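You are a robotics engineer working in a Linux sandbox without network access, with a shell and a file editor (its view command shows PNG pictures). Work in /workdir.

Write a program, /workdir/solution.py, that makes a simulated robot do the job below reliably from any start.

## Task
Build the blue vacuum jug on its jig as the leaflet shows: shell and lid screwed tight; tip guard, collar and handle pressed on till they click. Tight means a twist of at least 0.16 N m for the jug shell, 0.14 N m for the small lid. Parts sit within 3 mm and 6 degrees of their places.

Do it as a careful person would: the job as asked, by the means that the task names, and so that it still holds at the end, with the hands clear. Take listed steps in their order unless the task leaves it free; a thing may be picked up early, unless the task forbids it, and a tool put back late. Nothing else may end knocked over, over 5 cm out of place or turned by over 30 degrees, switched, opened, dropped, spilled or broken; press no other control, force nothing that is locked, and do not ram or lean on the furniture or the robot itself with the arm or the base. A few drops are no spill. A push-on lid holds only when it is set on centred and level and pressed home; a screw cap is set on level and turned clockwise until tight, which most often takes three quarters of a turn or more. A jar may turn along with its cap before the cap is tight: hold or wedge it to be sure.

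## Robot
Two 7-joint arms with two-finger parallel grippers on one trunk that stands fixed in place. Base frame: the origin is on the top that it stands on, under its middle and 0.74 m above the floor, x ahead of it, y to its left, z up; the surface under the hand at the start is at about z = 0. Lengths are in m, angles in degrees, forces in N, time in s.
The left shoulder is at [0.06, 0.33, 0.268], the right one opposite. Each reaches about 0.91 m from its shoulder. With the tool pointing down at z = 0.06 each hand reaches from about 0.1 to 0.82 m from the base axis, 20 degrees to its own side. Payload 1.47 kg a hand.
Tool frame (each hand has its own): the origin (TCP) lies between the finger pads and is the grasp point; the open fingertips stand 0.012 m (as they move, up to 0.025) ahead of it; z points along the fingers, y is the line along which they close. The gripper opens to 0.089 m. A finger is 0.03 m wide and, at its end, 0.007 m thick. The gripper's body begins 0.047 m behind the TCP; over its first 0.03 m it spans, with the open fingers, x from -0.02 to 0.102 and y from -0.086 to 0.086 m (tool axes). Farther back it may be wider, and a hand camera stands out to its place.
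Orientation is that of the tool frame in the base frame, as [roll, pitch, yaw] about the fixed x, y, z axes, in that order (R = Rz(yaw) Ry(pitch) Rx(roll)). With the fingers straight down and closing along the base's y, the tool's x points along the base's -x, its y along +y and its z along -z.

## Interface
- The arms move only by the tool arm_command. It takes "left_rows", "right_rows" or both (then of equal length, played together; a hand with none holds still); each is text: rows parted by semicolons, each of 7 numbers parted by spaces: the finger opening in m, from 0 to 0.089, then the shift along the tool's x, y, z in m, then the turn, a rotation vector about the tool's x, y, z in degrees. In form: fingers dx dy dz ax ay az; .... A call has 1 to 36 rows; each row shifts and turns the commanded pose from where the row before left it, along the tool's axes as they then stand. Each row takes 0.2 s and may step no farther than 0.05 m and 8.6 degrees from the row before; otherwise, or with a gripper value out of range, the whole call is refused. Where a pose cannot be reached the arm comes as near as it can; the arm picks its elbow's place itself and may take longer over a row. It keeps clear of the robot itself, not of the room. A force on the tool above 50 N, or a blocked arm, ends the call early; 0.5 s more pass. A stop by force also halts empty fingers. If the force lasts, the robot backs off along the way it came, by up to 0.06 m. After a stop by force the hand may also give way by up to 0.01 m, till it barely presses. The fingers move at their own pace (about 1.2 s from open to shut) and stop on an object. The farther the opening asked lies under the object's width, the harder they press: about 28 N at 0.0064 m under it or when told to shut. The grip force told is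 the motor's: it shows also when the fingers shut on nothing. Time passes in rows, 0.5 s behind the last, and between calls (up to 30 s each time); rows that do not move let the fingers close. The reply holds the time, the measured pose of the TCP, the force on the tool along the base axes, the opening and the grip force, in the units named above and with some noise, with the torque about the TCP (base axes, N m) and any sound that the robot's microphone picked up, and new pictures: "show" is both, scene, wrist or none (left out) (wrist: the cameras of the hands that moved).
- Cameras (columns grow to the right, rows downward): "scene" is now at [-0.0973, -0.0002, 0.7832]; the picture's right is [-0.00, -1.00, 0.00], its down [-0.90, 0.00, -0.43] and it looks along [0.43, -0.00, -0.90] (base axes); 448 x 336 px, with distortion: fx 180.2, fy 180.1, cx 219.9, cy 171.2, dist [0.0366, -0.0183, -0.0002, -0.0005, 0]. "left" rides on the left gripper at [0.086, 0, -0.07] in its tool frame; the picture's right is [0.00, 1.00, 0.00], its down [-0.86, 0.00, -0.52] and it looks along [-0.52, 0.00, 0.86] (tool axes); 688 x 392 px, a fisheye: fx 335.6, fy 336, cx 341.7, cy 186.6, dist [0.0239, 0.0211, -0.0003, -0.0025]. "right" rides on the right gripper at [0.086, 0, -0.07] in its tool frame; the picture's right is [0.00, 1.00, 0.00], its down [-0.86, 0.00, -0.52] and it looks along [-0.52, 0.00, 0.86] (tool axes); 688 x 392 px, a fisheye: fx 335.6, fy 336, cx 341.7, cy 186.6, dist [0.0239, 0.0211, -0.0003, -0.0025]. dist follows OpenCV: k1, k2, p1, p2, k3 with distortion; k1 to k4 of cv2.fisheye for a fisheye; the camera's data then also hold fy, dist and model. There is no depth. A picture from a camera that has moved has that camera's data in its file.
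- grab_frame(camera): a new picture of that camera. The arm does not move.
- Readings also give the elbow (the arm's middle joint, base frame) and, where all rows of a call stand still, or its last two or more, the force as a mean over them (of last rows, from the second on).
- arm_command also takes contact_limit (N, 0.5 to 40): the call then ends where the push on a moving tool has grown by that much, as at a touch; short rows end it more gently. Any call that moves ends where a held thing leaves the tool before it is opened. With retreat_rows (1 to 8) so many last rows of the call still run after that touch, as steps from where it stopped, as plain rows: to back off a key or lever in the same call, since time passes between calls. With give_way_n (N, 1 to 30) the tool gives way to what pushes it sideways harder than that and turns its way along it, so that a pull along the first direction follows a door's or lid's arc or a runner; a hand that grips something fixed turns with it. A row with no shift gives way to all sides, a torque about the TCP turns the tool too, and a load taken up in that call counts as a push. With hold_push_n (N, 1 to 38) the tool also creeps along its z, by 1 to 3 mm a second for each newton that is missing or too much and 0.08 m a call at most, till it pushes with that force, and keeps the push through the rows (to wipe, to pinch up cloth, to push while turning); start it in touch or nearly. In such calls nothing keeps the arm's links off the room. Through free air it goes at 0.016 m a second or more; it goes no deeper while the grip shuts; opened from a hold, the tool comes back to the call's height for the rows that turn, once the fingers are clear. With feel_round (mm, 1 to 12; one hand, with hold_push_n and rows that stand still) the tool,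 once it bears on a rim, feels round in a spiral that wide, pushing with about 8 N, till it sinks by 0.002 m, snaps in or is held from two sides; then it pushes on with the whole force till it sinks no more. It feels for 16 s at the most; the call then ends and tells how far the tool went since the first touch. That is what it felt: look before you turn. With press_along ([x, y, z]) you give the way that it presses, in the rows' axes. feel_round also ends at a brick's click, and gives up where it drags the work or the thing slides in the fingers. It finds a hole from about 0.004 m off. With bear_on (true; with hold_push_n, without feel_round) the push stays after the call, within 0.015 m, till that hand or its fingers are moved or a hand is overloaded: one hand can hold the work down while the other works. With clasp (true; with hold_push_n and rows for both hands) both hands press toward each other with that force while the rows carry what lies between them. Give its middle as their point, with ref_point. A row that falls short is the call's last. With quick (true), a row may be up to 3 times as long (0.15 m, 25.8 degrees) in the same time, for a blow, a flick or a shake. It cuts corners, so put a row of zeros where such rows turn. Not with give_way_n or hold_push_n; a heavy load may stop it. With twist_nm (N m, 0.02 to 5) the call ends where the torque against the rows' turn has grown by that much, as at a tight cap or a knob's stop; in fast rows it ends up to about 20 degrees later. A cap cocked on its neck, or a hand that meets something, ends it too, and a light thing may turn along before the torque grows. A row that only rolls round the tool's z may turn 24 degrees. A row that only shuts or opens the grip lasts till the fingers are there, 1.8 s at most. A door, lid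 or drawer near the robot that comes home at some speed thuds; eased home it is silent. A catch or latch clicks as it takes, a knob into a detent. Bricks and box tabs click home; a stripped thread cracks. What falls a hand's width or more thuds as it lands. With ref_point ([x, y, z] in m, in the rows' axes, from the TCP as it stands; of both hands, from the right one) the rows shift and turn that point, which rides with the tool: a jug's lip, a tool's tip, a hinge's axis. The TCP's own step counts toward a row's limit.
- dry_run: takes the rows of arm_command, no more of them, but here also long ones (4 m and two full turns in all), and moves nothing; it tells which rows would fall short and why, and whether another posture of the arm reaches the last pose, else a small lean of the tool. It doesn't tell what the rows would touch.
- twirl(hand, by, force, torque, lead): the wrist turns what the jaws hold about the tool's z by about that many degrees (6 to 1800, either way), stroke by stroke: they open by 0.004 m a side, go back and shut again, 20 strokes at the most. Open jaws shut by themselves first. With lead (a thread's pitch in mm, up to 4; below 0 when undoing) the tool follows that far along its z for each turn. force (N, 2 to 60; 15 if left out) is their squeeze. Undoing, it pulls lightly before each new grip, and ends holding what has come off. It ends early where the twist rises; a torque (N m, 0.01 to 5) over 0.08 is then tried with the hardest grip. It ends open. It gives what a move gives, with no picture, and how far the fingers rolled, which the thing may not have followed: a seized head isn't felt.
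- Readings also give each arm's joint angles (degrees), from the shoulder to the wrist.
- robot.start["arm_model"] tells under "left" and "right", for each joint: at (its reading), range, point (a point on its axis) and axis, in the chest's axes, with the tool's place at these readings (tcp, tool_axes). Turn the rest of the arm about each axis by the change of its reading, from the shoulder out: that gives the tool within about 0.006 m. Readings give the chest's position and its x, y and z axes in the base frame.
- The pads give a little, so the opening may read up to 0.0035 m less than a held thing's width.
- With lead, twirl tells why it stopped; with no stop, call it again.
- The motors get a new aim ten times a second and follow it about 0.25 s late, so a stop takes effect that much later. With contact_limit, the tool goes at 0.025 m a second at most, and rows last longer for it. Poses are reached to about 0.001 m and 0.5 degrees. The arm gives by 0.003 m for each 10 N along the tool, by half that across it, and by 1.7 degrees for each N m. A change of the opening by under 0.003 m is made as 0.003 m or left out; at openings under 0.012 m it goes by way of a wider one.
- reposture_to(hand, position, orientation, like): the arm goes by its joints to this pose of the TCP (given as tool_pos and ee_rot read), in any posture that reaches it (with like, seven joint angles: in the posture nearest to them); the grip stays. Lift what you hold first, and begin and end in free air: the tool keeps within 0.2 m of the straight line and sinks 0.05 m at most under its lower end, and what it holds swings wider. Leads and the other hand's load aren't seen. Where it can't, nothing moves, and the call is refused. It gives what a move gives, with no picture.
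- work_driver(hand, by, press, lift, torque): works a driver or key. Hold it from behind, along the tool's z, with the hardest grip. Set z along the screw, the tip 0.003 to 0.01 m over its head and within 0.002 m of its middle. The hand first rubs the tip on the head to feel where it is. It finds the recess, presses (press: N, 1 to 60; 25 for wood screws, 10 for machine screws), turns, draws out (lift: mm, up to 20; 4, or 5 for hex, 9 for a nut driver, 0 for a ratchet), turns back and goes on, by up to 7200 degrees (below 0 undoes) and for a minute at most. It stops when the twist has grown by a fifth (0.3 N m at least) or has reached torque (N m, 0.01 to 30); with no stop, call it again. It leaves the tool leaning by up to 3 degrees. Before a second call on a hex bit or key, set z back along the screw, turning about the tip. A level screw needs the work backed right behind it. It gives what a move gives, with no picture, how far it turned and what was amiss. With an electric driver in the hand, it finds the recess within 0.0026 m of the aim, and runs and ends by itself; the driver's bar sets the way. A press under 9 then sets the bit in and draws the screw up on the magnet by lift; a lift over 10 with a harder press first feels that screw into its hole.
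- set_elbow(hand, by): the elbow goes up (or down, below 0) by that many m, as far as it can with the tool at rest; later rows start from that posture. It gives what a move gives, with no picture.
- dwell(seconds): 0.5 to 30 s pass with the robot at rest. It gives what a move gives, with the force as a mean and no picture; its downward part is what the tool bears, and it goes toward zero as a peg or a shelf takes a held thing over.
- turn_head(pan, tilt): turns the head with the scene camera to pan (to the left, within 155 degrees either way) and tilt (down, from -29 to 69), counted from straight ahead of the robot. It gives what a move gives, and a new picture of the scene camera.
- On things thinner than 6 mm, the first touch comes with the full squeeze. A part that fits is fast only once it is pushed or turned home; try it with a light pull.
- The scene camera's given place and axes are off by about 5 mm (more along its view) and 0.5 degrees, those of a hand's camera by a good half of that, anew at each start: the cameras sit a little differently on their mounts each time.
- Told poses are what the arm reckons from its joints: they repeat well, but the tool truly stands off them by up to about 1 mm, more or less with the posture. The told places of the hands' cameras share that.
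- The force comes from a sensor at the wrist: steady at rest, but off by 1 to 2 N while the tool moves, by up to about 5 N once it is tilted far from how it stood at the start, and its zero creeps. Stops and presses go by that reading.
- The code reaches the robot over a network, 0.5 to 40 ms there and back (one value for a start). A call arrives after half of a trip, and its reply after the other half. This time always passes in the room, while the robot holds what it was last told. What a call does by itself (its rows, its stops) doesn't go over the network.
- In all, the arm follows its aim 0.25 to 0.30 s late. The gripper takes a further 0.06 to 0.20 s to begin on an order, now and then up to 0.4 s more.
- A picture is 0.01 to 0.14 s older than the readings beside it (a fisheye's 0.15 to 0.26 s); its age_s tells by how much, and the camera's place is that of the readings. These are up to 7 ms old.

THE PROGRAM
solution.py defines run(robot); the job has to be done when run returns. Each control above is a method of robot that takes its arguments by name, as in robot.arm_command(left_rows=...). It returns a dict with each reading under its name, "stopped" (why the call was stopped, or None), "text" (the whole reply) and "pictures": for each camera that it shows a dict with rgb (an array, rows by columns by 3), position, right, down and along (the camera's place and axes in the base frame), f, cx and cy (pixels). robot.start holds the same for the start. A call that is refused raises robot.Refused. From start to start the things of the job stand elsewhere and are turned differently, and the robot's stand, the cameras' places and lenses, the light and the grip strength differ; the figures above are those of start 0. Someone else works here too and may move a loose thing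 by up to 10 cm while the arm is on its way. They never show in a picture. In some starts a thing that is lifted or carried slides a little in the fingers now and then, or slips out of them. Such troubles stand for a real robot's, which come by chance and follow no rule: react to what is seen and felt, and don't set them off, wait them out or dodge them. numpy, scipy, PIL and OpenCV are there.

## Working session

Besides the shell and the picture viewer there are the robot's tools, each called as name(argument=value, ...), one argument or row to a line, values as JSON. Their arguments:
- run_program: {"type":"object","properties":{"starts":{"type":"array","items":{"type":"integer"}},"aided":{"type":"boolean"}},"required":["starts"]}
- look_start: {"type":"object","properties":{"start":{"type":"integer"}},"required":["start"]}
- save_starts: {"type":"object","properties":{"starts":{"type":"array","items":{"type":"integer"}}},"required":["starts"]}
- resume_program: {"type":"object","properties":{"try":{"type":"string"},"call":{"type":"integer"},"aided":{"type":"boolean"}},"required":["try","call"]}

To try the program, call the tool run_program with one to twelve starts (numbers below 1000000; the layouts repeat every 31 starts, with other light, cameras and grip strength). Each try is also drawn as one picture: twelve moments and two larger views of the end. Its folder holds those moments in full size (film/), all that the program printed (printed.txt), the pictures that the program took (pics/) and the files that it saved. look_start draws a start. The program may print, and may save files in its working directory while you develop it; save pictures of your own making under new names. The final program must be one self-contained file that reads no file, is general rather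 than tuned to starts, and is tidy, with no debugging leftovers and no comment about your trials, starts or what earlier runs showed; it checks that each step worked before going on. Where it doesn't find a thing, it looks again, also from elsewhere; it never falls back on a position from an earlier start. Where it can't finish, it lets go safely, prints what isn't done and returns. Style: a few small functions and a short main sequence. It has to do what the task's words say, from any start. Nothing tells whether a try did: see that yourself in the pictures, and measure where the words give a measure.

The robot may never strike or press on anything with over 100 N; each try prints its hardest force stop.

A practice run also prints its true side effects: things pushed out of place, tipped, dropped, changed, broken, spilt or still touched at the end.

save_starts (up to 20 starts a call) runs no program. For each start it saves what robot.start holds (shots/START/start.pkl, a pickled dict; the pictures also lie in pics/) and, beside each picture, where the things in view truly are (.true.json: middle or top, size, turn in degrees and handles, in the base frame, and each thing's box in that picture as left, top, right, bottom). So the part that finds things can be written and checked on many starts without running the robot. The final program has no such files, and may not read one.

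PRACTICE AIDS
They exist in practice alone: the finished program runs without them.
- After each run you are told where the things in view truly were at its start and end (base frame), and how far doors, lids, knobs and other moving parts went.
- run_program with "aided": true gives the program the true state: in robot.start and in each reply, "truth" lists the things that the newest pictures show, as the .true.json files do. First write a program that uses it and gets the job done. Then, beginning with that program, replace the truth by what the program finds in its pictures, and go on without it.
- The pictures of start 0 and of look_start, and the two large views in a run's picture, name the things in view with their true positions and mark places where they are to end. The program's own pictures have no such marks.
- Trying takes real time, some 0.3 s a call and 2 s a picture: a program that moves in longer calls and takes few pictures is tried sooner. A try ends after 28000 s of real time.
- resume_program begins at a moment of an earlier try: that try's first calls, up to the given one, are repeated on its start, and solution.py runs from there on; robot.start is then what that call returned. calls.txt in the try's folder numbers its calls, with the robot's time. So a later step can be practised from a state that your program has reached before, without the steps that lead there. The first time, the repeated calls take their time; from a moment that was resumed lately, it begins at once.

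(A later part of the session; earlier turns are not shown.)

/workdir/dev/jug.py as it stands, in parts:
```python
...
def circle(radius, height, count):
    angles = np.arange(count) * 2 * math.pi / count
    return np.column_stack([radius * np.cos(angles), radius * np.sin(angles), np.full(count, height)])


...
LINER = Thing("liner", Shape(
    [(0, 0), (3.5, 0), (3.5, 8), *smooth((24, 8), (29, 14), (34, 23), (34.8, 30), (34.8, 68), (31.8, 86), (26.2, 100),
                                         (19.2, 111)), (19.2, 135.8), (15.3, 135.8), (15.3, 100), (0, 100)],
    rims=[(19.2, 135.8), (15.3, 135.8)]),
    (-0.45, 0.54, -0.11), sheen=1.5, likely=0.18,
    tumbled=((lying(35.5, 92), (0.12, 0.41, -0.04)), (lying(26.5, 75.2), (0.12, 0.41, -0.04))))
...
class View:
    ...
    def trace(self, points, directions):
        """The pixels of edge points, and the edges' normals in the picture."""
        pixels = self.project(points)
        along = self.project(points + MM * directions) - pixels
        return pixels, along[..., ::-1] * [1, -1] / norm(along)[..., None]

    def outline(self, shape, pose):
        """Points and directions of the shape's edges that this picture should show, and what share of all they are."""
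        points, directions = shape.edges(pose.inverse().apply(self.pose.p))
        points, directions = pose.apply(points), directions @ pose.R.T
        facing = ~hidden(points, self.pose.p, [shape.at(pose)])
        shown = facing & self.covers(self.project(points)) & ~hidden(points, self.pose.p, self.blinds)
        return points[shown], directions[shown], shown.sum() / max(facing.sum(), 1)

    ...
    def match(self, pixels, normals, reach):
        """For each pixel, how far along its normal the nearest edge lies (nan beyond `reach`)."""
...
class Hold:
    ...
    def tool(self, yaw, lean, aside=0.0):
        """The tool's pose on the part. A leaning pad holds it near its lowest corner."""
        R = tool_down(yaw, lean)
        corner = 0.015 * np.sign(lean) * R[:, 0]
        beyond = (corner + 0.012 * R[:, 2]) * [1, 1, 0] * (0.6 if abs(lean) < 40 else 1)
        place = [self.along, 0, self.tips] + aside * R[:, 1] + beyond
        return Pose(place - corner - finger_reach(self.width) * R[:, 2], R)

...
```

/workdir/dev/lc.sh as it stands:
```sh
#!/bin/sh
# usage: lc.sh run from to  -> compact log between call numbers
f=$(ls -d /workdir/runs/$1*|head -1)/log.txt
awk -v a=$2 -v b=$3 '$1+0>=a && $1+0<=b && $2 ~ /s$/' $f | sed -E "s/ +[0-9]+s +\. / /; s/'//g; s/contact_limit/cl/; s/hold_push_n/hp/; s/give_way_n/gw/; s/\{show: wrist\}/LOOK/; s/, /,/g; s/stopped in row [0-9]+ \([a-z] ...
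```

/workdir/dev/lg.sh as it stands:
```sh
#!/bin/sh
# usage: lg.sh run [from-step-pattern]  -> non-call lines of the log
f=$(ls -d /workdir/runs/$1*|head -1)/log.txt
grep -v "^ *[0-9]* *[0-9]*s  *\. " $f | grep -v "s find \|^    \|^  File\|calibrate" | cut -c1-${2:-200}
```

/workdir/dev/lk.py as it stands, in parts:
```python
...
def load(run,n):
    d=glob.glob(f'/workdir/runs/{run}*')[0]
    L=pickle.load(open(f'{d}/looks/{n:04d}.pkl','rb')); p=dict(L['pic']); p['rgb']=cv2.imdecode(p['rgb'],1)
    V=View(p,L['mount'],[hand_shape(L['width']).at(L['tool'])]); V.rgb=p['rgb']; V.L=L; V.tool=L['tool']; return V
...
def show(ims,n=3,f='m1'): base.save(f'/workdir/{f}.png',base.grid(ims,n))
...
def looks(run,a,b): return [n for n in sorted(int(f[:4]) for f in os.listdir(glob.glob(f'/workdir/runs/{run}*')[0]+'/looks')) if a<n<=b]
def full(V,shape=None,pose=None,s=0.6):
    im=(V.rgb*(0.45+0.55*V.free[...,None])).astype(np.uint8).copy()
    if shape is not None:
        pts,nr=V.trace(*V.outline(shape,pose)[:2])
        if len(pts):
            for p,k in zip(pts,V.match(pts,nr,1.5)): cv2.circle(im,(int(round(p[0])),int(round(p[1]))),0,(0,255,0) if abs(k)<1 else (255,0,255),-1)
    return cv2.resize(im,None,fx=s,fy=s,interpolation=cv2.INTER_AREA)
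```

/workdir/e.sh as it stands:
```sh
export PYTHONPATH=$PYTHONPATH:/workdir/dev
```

run_program(
  starts=[320,321,322,323,324,325,326,327,328,329,330,331],
  aided=true,
)

```text
start 320: the program ran to its end; ended at 1699 s after 1063 calls; force stops 0; side effects: none; picture: runs/077_start320/film.png
truly, at the start (base frame, m): small base cap middle [0.238, 0.295, 0.01], turned 16.0 degrees; rubber cushion middle [0.393, 0.15, 0.006], turned 26.0 degrees; glass liner middle [0.372, 0.257, 0.068], turned -63.0 degrees; neck gasket middle [0.5, 0.351, 0.006], turned -120.0 degrees; trim ring middle [0.321, -0.223, 0.002], turned 0.0 degrees; short strainer middle [0.067, -0.079, 0.021], turned -146.0 degrees; tip guard middle [0.379, 0.051, 0.006], turned -2.0 degrees; jug shell middle [0.244, 0.475, 0.043], turned 68.0 degrees; spout collar middle [0.375, -0.051, 0.018], turned -170.0 degrees; jug handle middle [0.415, -0.201, 0.064], turned 90.0 degrees; small lid middle [0.256, -0.118, 0.016], turned 135.0 degrees; leaflet middle [0.58, 0.054, 0.133], turned -91.0 degrees
truly, at the end (base frame, m): small base cap middle [0.28, 0.06, 0.022], turned -34.0 degrees; glass liner middle [0.279, 0.06, 0.094], turned -97.0 degrees; neck gasket middle [0.28, 0.06, 0.159], turned 179.0 degrees; trim ring middle [0.28, 0.06, 0.146], turned 0.0 degrees; short strainer middle [0.303, -0.401, 0.021], turned -25.0 degrees; jug shell middle [0.28, 0.06, 0.092], turned 154.0 degrees; spout collar middle [0.28, 0.061, 0.167], turned -90.0 degrees; jug handle middle [0.4, -0.236, 0.008], turned 0.0 degrees; small lid middle [0.256, -0.118, 0.016], turned 135.0 degrees; leaflet middle [0.58, 0.054, 0.133], turned -91.0 degrees
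moving the shell to a free place
moving the strainer to a free place
strainer: the left hand did not get there (stopped (left hand): the held thing left the tool; the commanded pose is now the measured one)
moving the strainer to a free place
handle: the left hand did not get there (stopped (left hand): the held thing left the tool; the commanded pose is now the measured one)
moving the handle to a free place
handle: it is not where it was
moving the handle to a free place
handle: the right hand did not get there (stopped (right hand): the held thing left the tool; the commanded pose is now the measured one)
moving the handle to a free place
handle: it stays 5 mm too high
moving the handle to a free place
moving the handle to a free place
handle: it is not where it was
moving the handle to a free place
handle: it is not where it was
EXC SystemError('dev abort')

start 321: the program ran to its end; ended at 929 s after 596 calls; force stops 1, the hardest at 50 N; side effects: none; picture: runs/077_start321/film.png
truly, at the start (base frame, m): small base cap middle [0.073, 0.159, 0.01], turned 158.0 degrees; rubber cushion middle [0.235, 0.263, 0.006], turned 147.0 degrees; glass liner middle [0.245, 0.494, 0.068], turned -90.0 degrees; neck gasket middle [0.276, 0.163, 0.006], turned -11.0 degrees; trim ring middle [0.323, -0.208, 0.002], turned -167.0 degrees; short strainer middle [0.417, -0.112, 0.021], turned -41.0 degrees; tip guard middle [0.135, -0.05, 0.006], turned 96.0 degrees; jug shell middle [0.419, 0.103, 0.043], turned 5.0 degrees; spout collar middle [0.224, -0.32, 0.018], turned -86.0 degrees; jug handle middle [0.415, -0.251, 0.064], turned 90.0 degrees; small lid middle [0.407, -0.384, 0.016], turned -35.0 degrees; leaflet middle [0.581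, -0.052, 0.133], turned -88.0 degrees
truly, at the end (base frame, m): small base cap middle [0.28, 0.01, 0.022], turned 145.0 degrees; glass liner middle [0.281, 0.01, 0.094], turned 178.0 degrees; neck gasket middle [0.28, 0.01, 0.159], turned -49.0 degrees; trim ring middle [0.28, 0.009, 0.146], turned -168.0 degrees; short strainer middle [0.28, 0.011, 0.15], turned -15.0 degrees; jug shell middle [0.28, 0.01, 0.092], turned -162.0 degrees; spout collar middle [0.28, 0.011, 0.167], turned -91.0 degrees; jug handle middle [0.281, 0.068, 0.132], turned -91.0 degrees; small lid middle [0.28, 0.017, 0.188], turned -90.0 degrees
moving the shell to a free place
moving the collar to a free place
base cap: there is no way to it
moving the base cap to a free place
the jug is built

start 322: the program ran to its end; ended at 1018 s after 649 calls; force stops 2, the hardest at 50 N; side effects: none; picture: runs/077_start322/film.png
truly, at the start (base frame, m): small base cap middle [0.104, 0.165, 0.01], turned -27.0 degrees; rubber cushion middle [0.294, 0.458, 0.006], turned -148.0 degrees; glass liner middle [0.416, 0.199, 0.068], turned -130.0 degrees; neck gasket middle [0.196, 0.376, 0.006], turned -170.0 degrees; trim ring middle [0.284, 0.0, 0.002], turned -46.0 degrees; short strainer middle [0.252, -0.15, 0.021], turned 88.0 degrees; tip guard middle [0.235, 0.541, 0.006], turned -62.0 degrees; jug shell middle [0.417, 0.339, 0.043], turned -31.0 degrees; spout collar middle [0.388, 0.056, 0.018], turned 176.0 degrees; jug handle middle [0.415, -0.101, 0.064], turned 90.0 degrees; small lid middle [0.408, -0.199, 0.016], turned -133.0 degrees; leaflet middle [0.584, 0.16, 0.133], turned -90.0 degrees
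truly, at the end (base frame, m): small base cap middle [0.28, 0.16, 0.022], turned -35.0 degrees; trim ring middle [0.28, 0.16, 0.146], turned -45.0 degrees; short strainer middle [0.281, 0.161, 0.15], turned 113.0 degrees; jug shell middle [0.28, 0.16, 0.092], turned 57.0 degrees; spout collar middle [0.28, 0.161, 0.167], turned -91.0 degrees; jug handle middle [0.281, 0.218, 0.132], turned -91.0 degrees; small lid middle [0.28, 0.167, 0.188], turned -91.0 degrees; leaflet middle [0.584, 0.16, 0.133], turned -90.0 degrees
moving the shell to a free place
base cap: there is no way to it
base cap: there is no way to it
moving the base cap to a free place
gasket: the left hand did not get there (stopped in row 1 (left hand): the force on the tool passed its limit at 50 N (the readings are from after the stop); the commanded pose is now the measured one)
the jug is built

start 323: the program ran to its end; ended at 939 s after 622 calls; force stops 0; side effects: none; picture: runs/077_start323/film.png
truly, at the start (base frame, m): small base cap middle [0.219, 0.377, 0.01], turned -154.0 degrees; rubber cushion middle [0.374, -0.073, 0.006], turned 129.0 degrees; glass liner middle [0.405, 0.28, 0.072], turned -90.0 degrees; neck gasket middle [0.345, 0.382, 0.006], turned 75.0 degrees; trim ring middle [0.128, 0.052, 0.002], turned 159.0 degrees; short strainer middle [0.416, -0.374, 0.021], turned 96.0 degrees; tip guard middle [0.485, 0.292, 0.006], turned -15.0 degrees; jug shell middle [0.396, 0.129, 0.043], turned -13.0 degrees; spout collar middle [0.287, -0.137, 0.018], turned 1.0 degrees; jug handle middle [0.415, -0.251, 0.064], turned 90.0 degrees; small lid middle [0.229, -0.301, 0.016], turned 43.0 degrees; leaflet middle [0.584, 0.01, 0.133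], turned -90.0 degrees
truly, at the end (base frame, m): small base cap middle [0.28, 0.01, 0.022], turned 85.0 degrees; glass liner middle [0.28, 0.009, 0.094], turned -149.0 degrees; neck gasket middle [0.28, 0.01, 0.159], turned 10.0 degrees; trim ring middle [0.28, 0.01, 0.146], turned -142.0 degrees; short strainer middle [0.281, 0.01, 0.15], turned 149.0 degrees; jug shell middle [0.28, 0.01, 0.092], turned -142.0 degrees; spout collar middle [0.28, 0.011, 0.167], turned -92.0 degrees; jug handle middle [0.282, 0.068, 0.132], turned -92.0 degrees; small lid middle [0.28, 0.017, 0.188], turned -91.0 degrees
moving the shell to a free place
moving the base cap to a free place
moving the lid to a free place
the jug is built

start 324: the program ran to its end; ended at 997 s after 668 calls; force stops 0; side effects: none; picture: runs/077_start324/film.png
truly, at the start (base frame, m): small base cap middle [0.325, 0.287, 0.01], turned -95.0 degrees; rubber cushion middle [0.165, 0.473, 0.006], turned 32.0 degrees; glass liner middle [0.414, 0.488, 0.068], turned -117.0 degrees; neck gasket middle [0.291, 0.561, 0.006], turned 89.0 degrees; trim ring middle [0.347, -0.375, 0.002], turned 138.0 degrees; short strainer middle [0.168, 0.203, 0.021], turned -24.0 degrees; tip guard middle [0.442, 0.233, 0.006], turned -170.0 degrees; jug shell middle [0.418, 0.104, 0.043], turned 28.0 degrees; spout collar middle [0.303, -0.059, 0.018], turned -126.0 degrees; jug handle middle [0.415, -0.151, 0.064], turned 90.0 degrees; small lid middle [0.12, -0.205, 0.016], turned 28.0 degrees; leaflet middle [0.584, 0.11, 0.133], turned -90.0 degrees
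truly, at the end (base frame, m): small base cap middle [0.28, 0.11, 0.022], turned -154.0 degrees; trim ring middle [0.28, 0.11, 0.146], turned -101.0 degrees; jug shell middle [0.28, 0.11, 0.092], turned 41.0 degrees; spout collar middle [0.28, 0.111, 0.167], turned -90.0 degrees; jug handle middle [0.28, 0.168, 0.132], turned -90.0 degrees; small lid middle [0.28, 0.117, 0.188], turned -89.0 degrees; leaflet middle [0.584, 0.11, 0.133], turned -90.0 degrees
moving the cushion to a free place
moving the shell to a free place
moving the lid to a free place
trim ring: the right hand did not get there (stopped (right hand): the held thing left the tool; the commanded pose is now the measured one)
the jug is built

start 325: the program ran to its end; ended at 852 s after 547 calls; force stops 0; side effects: none; picture: runs/077_start325/film.png
truly, at the start (base frame, m): small base cap middle [0.219, 0.322, 0.01], turned -1.0 degrees; rubber cushion middle [0.29, 0.221, 0.006], turned -66.0 degrees; glass liner middle [0.04, 0.176, 0.068], turned -148.0 degrees; neck gasket middle [0.485, 0.433, 0.006], turned -70.0 degrees; trim ring middle [0.426, -0.266, 0.002], turned -31.0 degrees; short strainer middle [0.142, -0.136, 0.021], turned -102.0 degrees; tip guard middle [0.102, 0.099, 0.006], turned -83.0 degrees; jug shell middle [0.362, 0.12, 0.043], turned 150.0 degrees; spout collar middle [0.299, -0.071, 0.018], turned 76.0 degrees; jug handle middle [0.365, -0.201, 0.064], turned 90.0 degrees; small lid middle [0.397, -0.371, 0.016], turned -5.0 degrees; leaflet middle [0.534, 0.06, 0.133], turned -90.0 degrees
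truly, at the end (base frame, m): small base cap middle [0.23, 0.06, 0.022], turned -95.0 degrees; trim ring middle [0.23, 0.06, 0.146], turned 28.0 degrees; short strainer middle [0.23, 0.06, 0.15], turned -83.0 degrees; jug shell middle [0.23, 0.06, 0.092], turned -87.0 degrees; spout collar middle [0.23, 0.061, 0.167], turned -90.0 degrees; jug handle middle [0.23, 0.118, 0.132], turned -90.0 degrees; small lid middle [0.23, 0.067, 0.188], turned -91.0 degrees
moving the shell to a free place
moving the base cap to a free place
the jug is built

start 326: the program ran to its end; ended at 941 s after 576 calls; force stops 0; side effects: none; picture: runs/077_start326/film.png
truly, at the start (base frame, m): small base cap middle [0.123, 0.197, 0.01], turned -125.0 degrees; rubber cushion middle [0.544, 0.259, 0.006], turned 118.0 degrees; glass liner middle [0.45, 0.437, 0.068], turned -162.0 degrees; neck gasket middle [0.22, 0.474, 0.006], turned 101.0 degrees; trim ring middle [0.334, -0.128, 0.002], turned 5.0 degrees; short strainer middle [0.1, -0.029, 0.021], turned 119.0 degrees; tip guard middle [0.325, 0.311, 0.006], turned -3.0 degrees; jug shell middle [0.412, 0.122, 0.042], turned -31.0 degrees; spout collar middle [0.245, -0.308, 0.018], turned -81.0 degrees; jug handle middle [0.415, -0.251, 0.064], turned 90.0 degrees; small lid middle [0.453, -0.368, 0.016], turned 89.0 degrees; leaflet middle [0.561, -0.024, 0.133], turned -91.0 degrees
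truly, at the end (base frame, m): small base cap middle [0.28, 0.01, 0.022], turned -154.0 degrees; glass liner middle [0.28, 0.011, 0.094], turned 103.0 degrees; neck gasket middle [0.28, 0.011, 0.159], turned 7.0 degrees; trim ring middle [0.28, 0.01, 0.146], turned 34.0 degrees; short strainer middle [0.28, 0.01, 0.15], turned 150.0 degrees; jug shell middle [0.28, 0.01, 0.092], turned -146.0 degrees; spout collar middle [0.28, 0.011, 0.167], turned -90.0 degrees; jug handle middle [0.28, 0.068, 0.132], turned -90.0 degrees; small lid middle [0.28, 0.017, 0.188], turned -93.0 degrees
moving the shell to a free place
moving the base cap to a free place
collar: there is no way to the jig
the jug is built

start 327: the program ran to its end; ended at 922 s after 592 calls; force stops 0; side effects: none; picture: runs/077_start327/film.png
truly, at the start (base frame, m): small base cap middle [0.066, 0.193, 0.01], turned 128.0 degrees; rubber cushion middle [0.195, 0.381, 0.006], turned 57.0 degrees; glass liner middle [0.355, 0.657, 0.068], turned 49.0 degrees; neck gasket middle [0.539, 0.454, 0.006], turned 103.0 degrees; trim ring middle [0.381, 0.04, 0.002], turned -54.0 degrees; short strainer middle [0.421, 0.175, 0.021], turned 97.0 degrees; tip guard middle [0.311, 0.319, 0.006], turned 145.0 degrees; jug shell middle [0.458, 0.315, 0.042], turned 7.0 degrees; spout collar middle [0.491, -0.188, 0.018], turned -26.0 degrees; jug handle middle [0.415, -0.101, 0.064], turned 90.0 degrees; small lid middle [0.322, -0.119, 0.016], turned 10.0 degrees; leaflet middle [0.584, 0.16, 0.133], turned -90.0 degrees
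truly, at the end (base frame, m): small base cap middle [0.28, 0.16, 0.022], turned 145.0 degrees; trim ring middle [0.28, 0.16, 0.146], turned -55.0 degrees; jug shell middle [0.28, 0.16, 0.092], turned -149.0 degrees; spout collar middle [0.28, 0.161, 0.167], turned -91.0 degrees; jug handle middle [0.281, 0.218, 0.132], turned -91.0 degrees; small lid middle [0.28, 0.167, 0.188], turned -91.0 degrees; leaflet middle [0.584, 0.16, 0.133], turned -90.0 degrees
moving the cushion to a free place
moving the shell to a free place
moving the base cap to a free place
the jug is built

start 328: the program ran to its end; ended at 1273 s after 825 calls; force stops 0; side effects: none; picture: runs/077_start328/film.png
truly, at the start (base frame, m): small base cap middle [0.086, 0.114, 0.01], turned -66.0 degrees; rubber cushion middle [0.416, 0.105, 0.006], turned -23.0 degrees; glass liner middle [0.405, 0.38, 0.072], turned -90.0 degrees; neck gasket middle [0.324, 0.45, 0.006], turned -154.0 degrees; trim ring middle [0.408, -0.242, 0.002], turned -106.0 degrees; short strainer middle [0.354, 0.109, 0.021], turned -173.0 degrees; tip guard middle [0.199, 0.191, 0.006], turned 65.0 degrees; jug shell middle [0.399, 0.247, 0.043], turned -2.0 degrees; spout collar middle [0.324, -0.05, 0.018], turned -115.0 degrees; jug handle middle [0.415, -0.151, 0.064], turned 90.0 degrees; small lid middle [0.268, -0.27, 0.016], turned 128.0 degrees; leaflet middle [0.569, 0.12, 0.133], turned -90.0 degrees
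truly, at the end (base frame, m): small base cap middle [0.28, 0.11, 0.022], turned -35.0 degrees; trim ring middle [0.28, 0.11, 0.146], turned -106.0 degrees; jug shell middle [0.28, 0.11, 0.092], turned -84.0 degrees; spout collar middle [0.28, 0.111, 0.167], turned -90.0 degrees; jug handle middle [0.28, 0.168, 0.132], turned -90.0 degrees; small lid middle [0.28, 0.117, 0.188], turned -90.0 degrees; leaflet middle [0.569, 0.12, 0.133], turned -90.0 degrees
moving the shell to a free place
moving the strainer to a free place
moving the lid to a free place
moving the base cap to a free place
base cap: the right hand did not get there (stopped (right hand): the held thing left the tool; the commanded pose is now the measured one)
moving the base cap to a free place
base cap: it is not where it was
moving the base cap to a free place
strainer: the right hand did not get there (stopped (right hand): the held thing left the tool; the commanded pose is now the measured one)
moving the strainer to a free place
strainer: the right hand did not get there (stopped in row 3 (right hand): the held thing left the tool; the commanded pose is now the measured one)
moving the strainer to a free place
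the jug is built

start 329: the program ran to its end; ended at 528 s after 332 calls; force stops 0; side effects: asm liner is still touched; picture: runs/077_start329/film.png
truly, at the start (base frame, m): small base cap middle [0.252, 0.073, 0.01], turned 5.0 degrees; rubber cushion middle [0.486, 0.224, 0.006], turned 19.0 degrees; glass liner middle [0.141, 0.181, 0.068], turned 121.0 degrees; neck gasket middle [0.41, 0.267, 0.006], turned 7.0 degrees; trim ring middle [0.132, 0.011, 0.002], turned -1.0 degrees; short strainer middle [0.156, -0.098, 0.021], turned 61.0 degrees; tip guard middle [0.377, -0.036, 0.006], turned -102.0 degrees; jug shell middle [0.403, 0.095, 0.042], turned 67.0 degrees; spout collar middle [0.395, -0.224, 0.018], turned -126.0 degrees; jug handle middle [0.415, -0.351, 0.064], turned 90.0 degrees; small lid middle [0.224, -0.289, 0.016], turned 11.0 degrees; leaflet middle [0.584, -0.09, 0.133], turned -90.0 degrees
truly, at the end (base frame, m): small base cap middle [0.28, -0.09, 0.022], turned -30.0 degrees; rubber cushion middle [0.28, -0.09, 0.028], turned -41.0 degrees; glass liner middle [0.28, -0.093, 0.117], turned -136.0 degrees; neck gasket middle [0.41, 0.267, 0.006], turned 7.0 degrees; trim ring middle [0.132, 0.011, 0.002], turned -1.0 degrees; short strainer middle [0.156, -0.098, 0.021], turned 61.0 degrees; tip guard middle [0.28, -0.09, 0.028], turned -164.0 degrees; jug shell middle [0.28, 0.3, 0.068], turned -30.0 degrees; spout collar middle [0.395, -0.224, 0.018], turned -126.0 degrees; jug handle middle [0.415, -0.351, 0.064], turned 90.0 degrees; small lid middle [0.476, -0.493, 0.016], turned -60.0 degrees; leaflet middle [0.584, -0.09, 0.133], turned -90.0 degrees
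moving the shell to a free place
moving the lid to a free place
liner: the fingers stand at 30.8 mm, not at 38.0
liner: it does not sit in the fingers as it did
liner: there is no way to a free place
liner: there is no way to a free place
liner: there is no way to a free place
EXC SystemError('dev abort')

start 330: the program ran to its end; ended at 844 s after 543 calls; force stops 0; side effects: none; picture: runs/077_start330/film.png
truly, at the start (base frame, m): small base cap middle [0.419, 0.516, 0.01], turned 102.0 degrees; rubber cushion middle [0.285, 0.578, 0.006], turned 25.0 degrees; glass liner middle [0.314, 0.457, 0.068], turned -5.0 degrees; neck gasket middle [0.222, 0.343, 0.006], turned 35.0 degrees; trim ring middle [0.297, -0.217, 0.002], turned -27.0 degrees; short strainer middle [0.408, 0.122, 0.021], turned -108.0 degrees; tip guard middle [0.225, 0.225, 0.006], turned 103.0 degrees; jug shell middle [0.381, 0.294, 0.042], turned 66.0 degrees; spout collar middle [0.406, 0.021, 0.018], turned 128.0 degrees; jug handle middle [0.415, -0.151, 0.064], turned 90.0 degrees; small lid middle [0.43, -0.271, 0.016], turned 55.0 degrees; leaflet middle [0.584, 0.11, 0.133], turned -90.0 degrees
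truly, at the end (base frame, m): small base cap middle [0.28, 0.11, 0.022], turned 26.0 degrees; glass liner middle [0.281, 0.11, 0.094], turned -69.0 degrees; neck gasket middle [0.28, 0.11, 0.159], turned 4.0 degrees; trim ring middle [0.28, 0.11, 0.146], turned 3.0 degrees; short strainer middle [0.279, 0.111, 0.15], turned -106.0 degrees; jug shell middle [0.28, 0.11, 0.092], turned -137.0 degrees; spout collar middle [0.28, 0.111, 0.167], turned -91.0 degrees; jug handle middle [0.281, 0.168, 0.132], turned -91.0 degrees; small lid middle [0.28, 0.117, 0.188], turned -92.0 degrees; leaflet middle [0.584, 0.11, 0.133], turned -90.0 degrees
moving the shell to a free place
the jug is built

start 331: the program ran to its end; ended at 881 s after 571 calls; force stops 0; side effects: none; picture: runs/077_start331/film.png
truly, at the start (base frame, m): small base cap middle [0.252, 0.292, 0.01], turned 51.0 degrees; rubber cushion middle [0.431, 0.109, 0.006], turned -125.0 degrees; glass liner middle [0.405, 0.38, 0.072], turned -90.0 degrees; neck gasket middle [0.239, 0.398, 0.006], turned 20.0 degrees; trim ring middle [0.091, -0.187, 0.002], turned -130.0 degrees; short strainer middle [0.255, -0.007, 0.021], turned -92.0 degrees; tip guard middle [0.35, 0.249, 0.006], turned -159.0 degrees; jug shell middle [0.439, 0.576, 0.043], turned 76.0 degrees; spout collar middle [0.372, -0.27, 0.018], turned -164.0 degrees; jug handle middle [0.415, -0.151, 0.064], turned 90.0 degrees; small lid middle [0.14, 0.106, 0.016], turned -95.0 degrees; leaflet middle [0.584, 0.11, 0.133], turned -90.0 degrees
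truly, at the end (base frame, m): small base cap middle [0.28, 0.11, 0.022], turned -155.0 degrees; trim ring middle [0.28, 0.11, 0.146], turned -131.0 degrees; jug shell middle [0.28, 0.11, 0.092], turned -59.0 degrees; spout collar middle [0.28, 0.111, 0.167], turned -90.0 degrees; jug handle middle [0.28, 0.168, 0.132], turned -90.0 degrees; small lid middle [0.28, 0.117, 0.188], turned -90.0 degrees; leaflet middle [0.584, 0.11, 0.133], turned -90.0 degrees
moving the shell to a free place
moving the trim ring to a free place
the jug is built
```

```bash
cd /workdir
sh dev/lg.sh 077_start329 190 | sed -n '/=== STEP liner/,$p' | head -50
```

```text
250  680s === STEP liner
250  683s take liner right lean 20 rest 0 0 cost 0.7 [ 71.  15.   0. 102.  20.  71.  63.]
254  691s close_look liner [0.39, 0.89] [141.  180.6  -0.2] t0.2 y-0.0 | err [ 0.1 -0.3 -0.3] truth t0 y121.0
259  697s close_look liner [0.12, 0.12] [141.  180.6  -0.2] t0.2 y-0.0 | err [-19.9  83.7  33.7] truth t92 y-161.0
262  699s PRINT liner: the fingers stand at 30.8 mm, not at 38.0
284  735s scan liner at [0.14 0.18 0.02] h0.16 [0.41, 0.0, 0.0, 0.0] [177.6  30.2  39.6] t93.7 y14.9 | err [ 0.7 -0.9  1.2] truth t92 y-161.0
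300  764s scan liner at [0.16 0.1  0.  ] h0.015 [0.31, 0.31, 0.31, 0.3] [177.3  30.4  36.8] t92.0 y13.7 | err [ 0.3 -0.7  0.4] truth t92 y-161.0
303  770s recover liner [177.3  30.4  37.2] t92.0 y-76.4
303  772s take liner right lean 90 rest 0 0 cost 3.0 [ 71.  26.   0. 104.  18.  64. 139.]
308  781s close_look liner [0.14, 0.67] [177.6  29.8  37.2] t92.0 y-77.1 | err [ 1.5 -1.1  0.8] truth t92 y-161.0
313  786s close_look liner [0.59, 0.59] [177.3  30.4  37.2] t92.0 y-77.1 | err [ 1.2 -0.4  0.8] truth t92 y-161.0
325  808s refit liner [0.26, 0.39, 0.71] moved [-29.2  -0.1 -55. ] [-0.  56.7 -0. ] | err [35.8 43.8 29.2] truth t1 y-136.0
325  808s line_up TROUBLE it does not sit in the fingers as it did [0.26, 0.39, 0.71]
325  808s PRINT liner: it does not sit in the fingers as it did
325  808s PRINT liner: there is no way to a free place
325  809s PRINT liner: there is no way to a free place
325  809s PRINT liner: there is no way to a free place
325  809s Traceback (most recent call last):
jug.Trouble: there is no way to a free place

During handling of the above exception, another exception occurred:

Traceback (most recent call last):
SystemError: dev abort

325  809s END
```

```bash
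cd /workdir && sh dev/lg.sh 077_start320 190 | sed -n '/=== STEP handle/,$p' | head -100
```

```text
466 1237s === STEP handle
466 1237s take handle left lean 0 rest 0 0 cost 0.0 [ 56.  34.   0.  76.  -0.  70. -34.]
470 1242s close_look handle [0.02, 0.92] [ 411.9 -202.     0. ] t0.0 y89.5 | err [-3.1 -1.   0.5] truth t0 y90.0
474 1246s close_look handle [0.16, 0.94] [ 412.6 -201.4    0. ] t0.0 y89.5 | err [-2.4 -0.4  0.5] truth t0 y90.0
482 1258s PRINT handle: the left hand did not get there (stopped (left hand): the held thing left the tool; the commanded pose is now the measured one)
501 1287s scan handle at [ 0.33 -0.11  0.02] h0.16 [0.0, 0.0, 0.0, 0.0] [228.   22.2  18.6] t87.3 y87.1 | err [211.3 -57.8  13.7] truth t90 y-97.0
516 1314s scan handle at [ 0.36 -0.09  0.02] h0.16 [0.0, 0.0, 0.0, 0.0] [231.   23.3  17.8] t86.2 y87.2 | err [214.2 -56.6  14. ] truth t90 y-97.0
532 1338s scan handle at [ 0.12 -0.09  0.02] h0.16 [0.32, 0.0, 0.0, 0.0] [21.3 89.9 -7.2] t76.3 y-96.9 | err [ 1.3 -0.5  0.1] truth t90 y-97.0
548 1364s scan handle at [ 0.08  0.08 -0.  ] h0.015 [0.55, 0.48, 0.35, 0.21] [16.  84.9  7.6] t90.7 y-97.9 | err [-1.1  0.1 -1.2] truth t90 y-97.0
552 1369s recover handle [16.  84.9  9.5] t90.7 y-97.9
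552 1370s PRINT moving the handle to a free place
552 1370s take handle right lean 65 rest 0 0 cost 8.4 [  71.    9.    0.  134.   36.   47. -129.]
557 1377s close_look handle [0.09, 0.77] [17.4 82.6  9.5] t90.7 y-97.2 | err [ 0.3 -1.5  0.7] truth t90 y-97.0
561 1382s close_look handle [0.56, 0.6] [17.3 82.8  9.5] t90.7 y-97.2 | err [ 0.3 -1.3  0.7] truth t90 y-97.0
572 1404s refit handle [0.44, 0.44, 0.59] moved [0.  0.2 4.4] [ -0.  -14.5   0. ] | err [-1.5  0.8 -3.4] truth t2 y89.0
575 1410s refit handle [0.33, 0.42, 0.47] moved [ 0.  -0.1  0.3] [-0.  0.  0.] | err [-0.4  0.9 -3.2] truth t17 y89.0
579 1416s lower 7.4
582 1424s lower -2.9
585 1427s restage handle True [ 412.6 -201.4    0. ] t0.0 y89.5
589 1432s take handle left lean 0 rest 0 0 cost 0.0 [ 56.  33.   0.  77.  -0.  70. -35.]
593 1439s close_look handle [0.15, 0.38] [ 412.6 -201.4    0. ] t0.0 y89.5 | err [  9.6 -35.4  53.5] truth t95 y56.0
593 1439s PRINT handle: it is not where it was
607 1461s scan handle at [ 0.41 -0.2   0.02] h0.16 [0.28, 0.27, 0.11, 0.0] [ 458.6 -201.4   18.6] t95.6 y56.4 | err [2.2 0.3 1.3] truth t95 y56.0
620 1483s scan handle at [ 0.41 -0.17  0.  ] h0.015 [0.32, 0.32, 0.32, 0.31] [ 457.5 -201.7   22.7] t98.2 y56.2 | err [1.7 0.2 2.6] truth t95 y56.0
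622 1488s recover handle [ 457.5 -201.7   23.5] t98.2 y56.2
622 1489s PRINT moving the handle to a free place
622 1489s take handle right lean 45 rest 0 0 cost 8.6 [ 64.   3.   0. 155. -70.  58. 158.]
628 1496s close_look handle [0.53, 0.55] [ 456.5 -201.    23.5] t98.2 y56.5 | err [0.5 0.6 3.3] truth t95 y56.0
632 1501s close_look handle [0.46, 0.52] [ 455.  -200.1   23.5] t98.2 y56.5 | err [-1.   1.5  2.3] truth t95 y56.0
643 1519s restage TROUBLE the right hand did not get there (stopped (right hand): the held thing left the tool; the commanded pose is now the measured one) [0.46, 0.52]
643 1519s PRINT handle: the right hand did not get there (stopped (right hand): the held thing left the tool; the commanded pose is now the measured one)
660 1542s scan handle at [ 0.4  -0.24  0.02] h0.16 [0.4, 0.26, 0.25, 0.0] [ 362.2 -219.6   33.4] t92.0 y169.0 | err [2.1 0.8 4.2] truth t90 y6.0
673 1563s scan handle at [ 0.31 -0.23  0.  ] h0.015 [0.35, 0.34, 0.34, 0.33] [ 365.5 -220.8   31.8] t89.9 y-73.1 | err [ 5.3 -0.2  4.9] truth t90 y6.0
675 1567s recover handle [ 365.5 -220.8   31.8] t89.9 y-73.1
675 1573s PRINT moving the handle to a free place
675 1573s take handle left lean 125 rest 0 0 cost 1.2 [54. 50.  0. 66. 30. 84. 52.]
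679 1583s close_look handle [0.32, 0.83] [ 357.1 -221.5   31.8] t89.9 y-73.5 | err [-3.1 -0.4  4.9] truth t90 y6.0
683 1588s close_look handle [0.25, 0.89] [ 355.7 -222.    31.8] t89.9 y-73.5 | err [-4.6 -1.   4.9] truth t90 y6.0
692 1603s refit handle [0.4, 1.0, 1.0] moved [ 0.  -0.3  0.5] [ 0. -0. -0.] | err [-1.4 -3.7  5.7] truth t90 y76.0
696 1608s lower 5.9
699 1615s lower 5.7
703 1619s lower 5.4
706 1625s lower 5.2
710 1629s lower 5.0
713 1635s lower 5.6
717 1640s lower 5.8
720 1645s lower 5.7
724 1648s lower 5.7
727 1653s lower 5.4
731 1656s lower 5.6
734 1661s lower 6.1
738 1665s lower 5.9
741 1670s lower 6.0
745 1673s lower 6.0
748 1679s lower 6.1
752 1682s lower 5.9
755 1687s lower 5.7
759 1691s lower 5.8
762 1697s lower 5.8
766 1701s lower 5.7
769 1709s lower 5.9
773 1714s lower 6.0
776 1721s lower 6.2
780 1725s lower 6.4
783 1732s lower 6.2
787 1736s lower 6.0
790 1741s lower 5.7
794 1744s lower 5.9
797 1749s lower 6.1
801 1752s lower 6.0
804 1758s lower 5.9
808 1761s lower 5.8
811 1768s lower 5.8
815 1773s lower 5.6
818 1781s lower 5.8
822 1786s lower 5.3
825 1794s lower 5.4
829 1799s lower 5.2
832 1807s lower 5.2
836 1812s lower 4.8
839 1819s lower 4.7
839 1819s restage TROUBLE it stays 5 mm too high []
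839 1819s PRINT handle: it stays 5 mm too high
843 1825s refit handle [0.53, 0.67, 0.67] moved [-0.  -0.2 -0.2] [-0.  0. -0.] | err [-3.9 -3.2 -0.8] truth t98 y-138.0
846 1829s lower 2.1
850 1836s PRINT moving the handle to a free place
850 1836s take handle left lean 125 rest 0 0 cost 1.1 [-31.  -0.   0. 141.   1.  73.   4.]
853 1841s close_look handle [0.69, 0.78] [331.9 497.7  29.2] t91.7 y-105.2 | err [-2.2 -2.4  0.4] truth t90 y37.0
857 1846s close_look handle [0.43, 0.45] [331.3 497.3  29.2] t91.7 y-105.2 | err [-2.8 -2.8  0.4] truth t90 y37.0
864 1856s refit handle [0.8, 1.0, 1.0] moved [-0.  -0.2 -0.2] [-0.  0.  0.] | err [-0.7 -4.   0.5] truth t90 y21.0
867 1862s lower 0.2
870 1864s restage handle True [274.2 516.3  29.2] t91.7 y-45.5
871 1867s PRINT moving the handle to a free place
871 1867s take handle left lean 45 rest 0 0 cost 6.8 [ 28.  -9.   0. 159. -40.  68. -28.]
875 1872s close_look handle [0.53, 0.67] [267.5 524.6  29.2] t91.7 y-42.5 | err [-2.6  4.9  0.4] truth t90 y97.0
879 1877s close_look handle [0.4, 0.55] [267.1 527.   29.2] t91.7 y-42.5 | err [-3.   7.3  0.4] truth t90 y97.0
890 1900s refit handle [0.58, 0.78, 0.78] moved [0.1 0.2 0.5] [-0.  0.  0.] | err [-4.1 -1.  -9.5] truth t3 y89.0
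894 1907s lower 8.8
897 1916s lower 8.8
901 1921s lower 9.0
```

```bash
cd /workdir && n=$(grep "PRINT gasket" runs/077_start322/log.txt | head -1 | awk '{print $1}'); sh dev/lc.sh 077_start322 $((n-14)) $((n+6)) 190
```

```text
302 arm r 3 518.9 [0.2808,0.1595,0.1825] [180.0,0.0,60.1] q6.0 F [0.0,-0.1,0.0] M [0.01,0.0,0.0] w 0.0467 0.1 
303 arm r 3 520.1 [0.2809,0.16,0.2279] [-179.9,-0.1,60.2] q6.0 F [0.1,-0.1,-0.1] M [-0.01,0.01,0.0] w 0.0467 0.1 
304 arm r 1 LOOK 520.8 [0.281,0.1599,0.2275] [180.0,0.0,60.1] q6.0 F [0.2,-0.1,0.2] M [0.0,0.03,-0.01] w 0.0467 0.1 
304 809s inspect liner True [0.84] [-1.2 0.1 -1. ] t0.5 y0.1 | err [ 0.4 -0.7 -1.1] truth t0 y-130.0
305 rep r 1 523.2 [0.4172,-0.1249,0.324] [179.5,0.2,30.0] q-0.1 F [0.5,0.1,-0.1] M [-0.03,0.06,0.0] w 0.0467 0.0 
306 rep r 1 524.6 [0.3293,-0.3588,0.3599] [-179.9,-0.2,0.0] q-6.0 F [0.2,-0.4,0.3] M [0.04,0.04,-0.01] w 0.0467 0.0 
306 813s === STEP gasket
306 814s take gasket left lean 20 rest 0 0 cost 0.7 [ 11. -37. -30. 168. -23. 67. 2.]
307 arm l 2 527.3 [0.33,0.3601,0.3599] [179.9,0.0,0.0] q-6.2 F [0.0,-1.1,0.1] M [0.17,-0.02,-0.01] w 0.0215 0.0 
308 rep l 1 528.8 [0.2155,0.3953,0.0897] [-180.0,19.9,0.0] q2.0 F [-0.1,-0.8,0.2] M [0.12,-0.05,-0.05] w 0.0215 0.0 
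309 arm l 1 LOOK 529.6 [0.2156,0.3958,0.0897] [-180.0,19.9,0.0] q2.0 F [0.0,-0.8,0.3] M [0.12,-0.03,-0.05] w 0.0215 0.2 
309 819s close_look gasket [0.21,0.81] [196.2 376.9 0. ] t0.0 y0.0 | err [ 0.2 0.9 -0.5] truth t0 y-170.0
310 arm l 1 530.5 [0.2151,0.3945,0.0852] [180.0,20.0,0.0] q2.1 F [-0.5,-0.8,0.1] M [0.12,-0.08,-0.04] w 0.0215 0.0 
311 arm l 6 {cl: 8} 533.1 [0.1972,0.3942,0.0366] [179.9,19.9,0.0] q1.9 F [-0.2,-0.9,0.3] M [0.12,-0.05,-0.05] w 0.0215 0.0 
312 arm l 1 533.9 [0.1963,0.394,0.0329] [179.9,19.9,-0.1] q1.9 F [-0.5,-0.9,0.3] M [0.13,-0.09,-0.05] w 0.0215 0.0 
313 arm l 1 LOOK 534.6 [0.1965,0.394,0.033] [179.9,19.9,-0.1] q1.9 F [-0.2,-0.8,0.2] M [0.11,-0.05,-0.04] w 0.0215 0.0 
313 824s close_look gasket [0.43,0.69] [196. 376.4 0. ] t0.0 y0.0 | err [-0. 0.4 -0.5] truth t0 y-170.0
314 arm l 1 535.5 [0.1965,0.3941,0.033] [179.9,19.9,-0.1] q1.9 F [-0.3,-1.0,0.0] M [0.15,-0.05,-0.06] w 0.0215 0.0 
315 arm l 2 536.5 [0.1973,0.3939,0.0352] [179.8,19.9,-0.1] q1.8 F [1.0,-1.3,2.2] M [0.07,-0.05,-0.02] w 0.0075 18.8 [the force on the tool passed its limit at 50 N (the readings are from aft
316 dwe l 1 {seconds: 0.5} 537.5 [0.1973,0.3938,0.0354] [179.8,20.0,-0.1] q1.7 F [-0.6,-1.2,5.6] M [0.04,0.02,-0.02] w 0.0075 24.9 
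316 827s PRINT gasket: the left hand did not get there (the force on the tool passed its limit at 50 N (the readings are from after the stop)
317 arm l 3 538.7 [0.2016,0.3944,0.0448] [179.8,19.8,-0.1] q1.8 F [-0.1,-1.0,0.0] M [0.15,-0.03,-0.07] w 0.0075 24.9 
318 arm l 3 539.9 [0.2163,0.3941,0.088] [179.9,19.9,-0.1] q1.6 F [0.1,-0.8,-0.1] M [0.13,0.0,-0.05] w 0.0075 24.3 
319 rep l 1 541.4 [0.3297,0.3597,0.3606] [180.0,-0.1,0.2] q-6.0 F [0.0,-0.5,-0.5] M [0.09,0.0,-0.01] w 0.0075 24.8 
320 rep l 1 543.2 [0.2895,0.3843,0.3033] [175.0,0.5,-38.9] q-55.3 F [0.2,-0.9,0.4] M [0.14,0.02,-0.02] w 0.0075 25.2 
321 rep l 1 544.9 [0.2467,0.3953,0.2451] [172.4,-6.5,-77.4] q-103.4 F [-0.7,-0.7,0.4] M [0.11,-0.12,0.0] w 0.0075 24.9 
322 rep l 1 546.5 [0.2046,0.3938,0.1867] [-179.7,-15.1,-116.1] q-150.1 F [-0.5,-1.0,0.2] M [0.16,-0.08,-0.02] w 0.0075 25.5 
```

```bash
cd /workdir && . ./e.sh && python - <<'E'
import sys; sys.path.insert(0,'/workdir/dev')
from lk import *
r='077_start329'; print(looks(r,300,330))
ims=[]
for n in looks(r,313,330):
    V=load(r,n); im=V.rgb.copy()
    L=V.L
    if L['load'] and L['load'][2] is not None:
        lp=V.tool@L['load'][1]; s=L['load'][2]
        pts,nr=V.trace(*V.outline(s,lp)[:2]); print(len(pts),s.seen.shape)
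        for p,k in zip(pts,V.match(pts,nr,1.5)): cv2.circle(im,(int(p[0]),int(p[1])),1,(0,255,0) if abs(k)<1 else (255,0,255),-1)
    elif L['load']:
        im=full(V,LINER.shape,V.tool@L['load'][1],1)
    ims.append(im); print(n,L['by'],L['truth'].get('glass liner'))
show(ims,2)
E
```

```text
[308, 313, 316, 325]
316 take {'name': 'glass liner', 'centre': [0.161, 0.097, 0.033], 'size': [0.07, 0.07, 0.136], 'yaw': -161.0, 'tilt': 92, 'foot_top_z': [-0.012, 0.078]}
35 (2, 36, 3)
325 line_up {'name': 'glass liner', 'centre': [0.28, -0.093, 0.117], 'size': [0.07, 0.07, 0.136], 'yaw': -136.0, 'tilt': 1, 'foot_top_z': [0.049, 0.186]}
```

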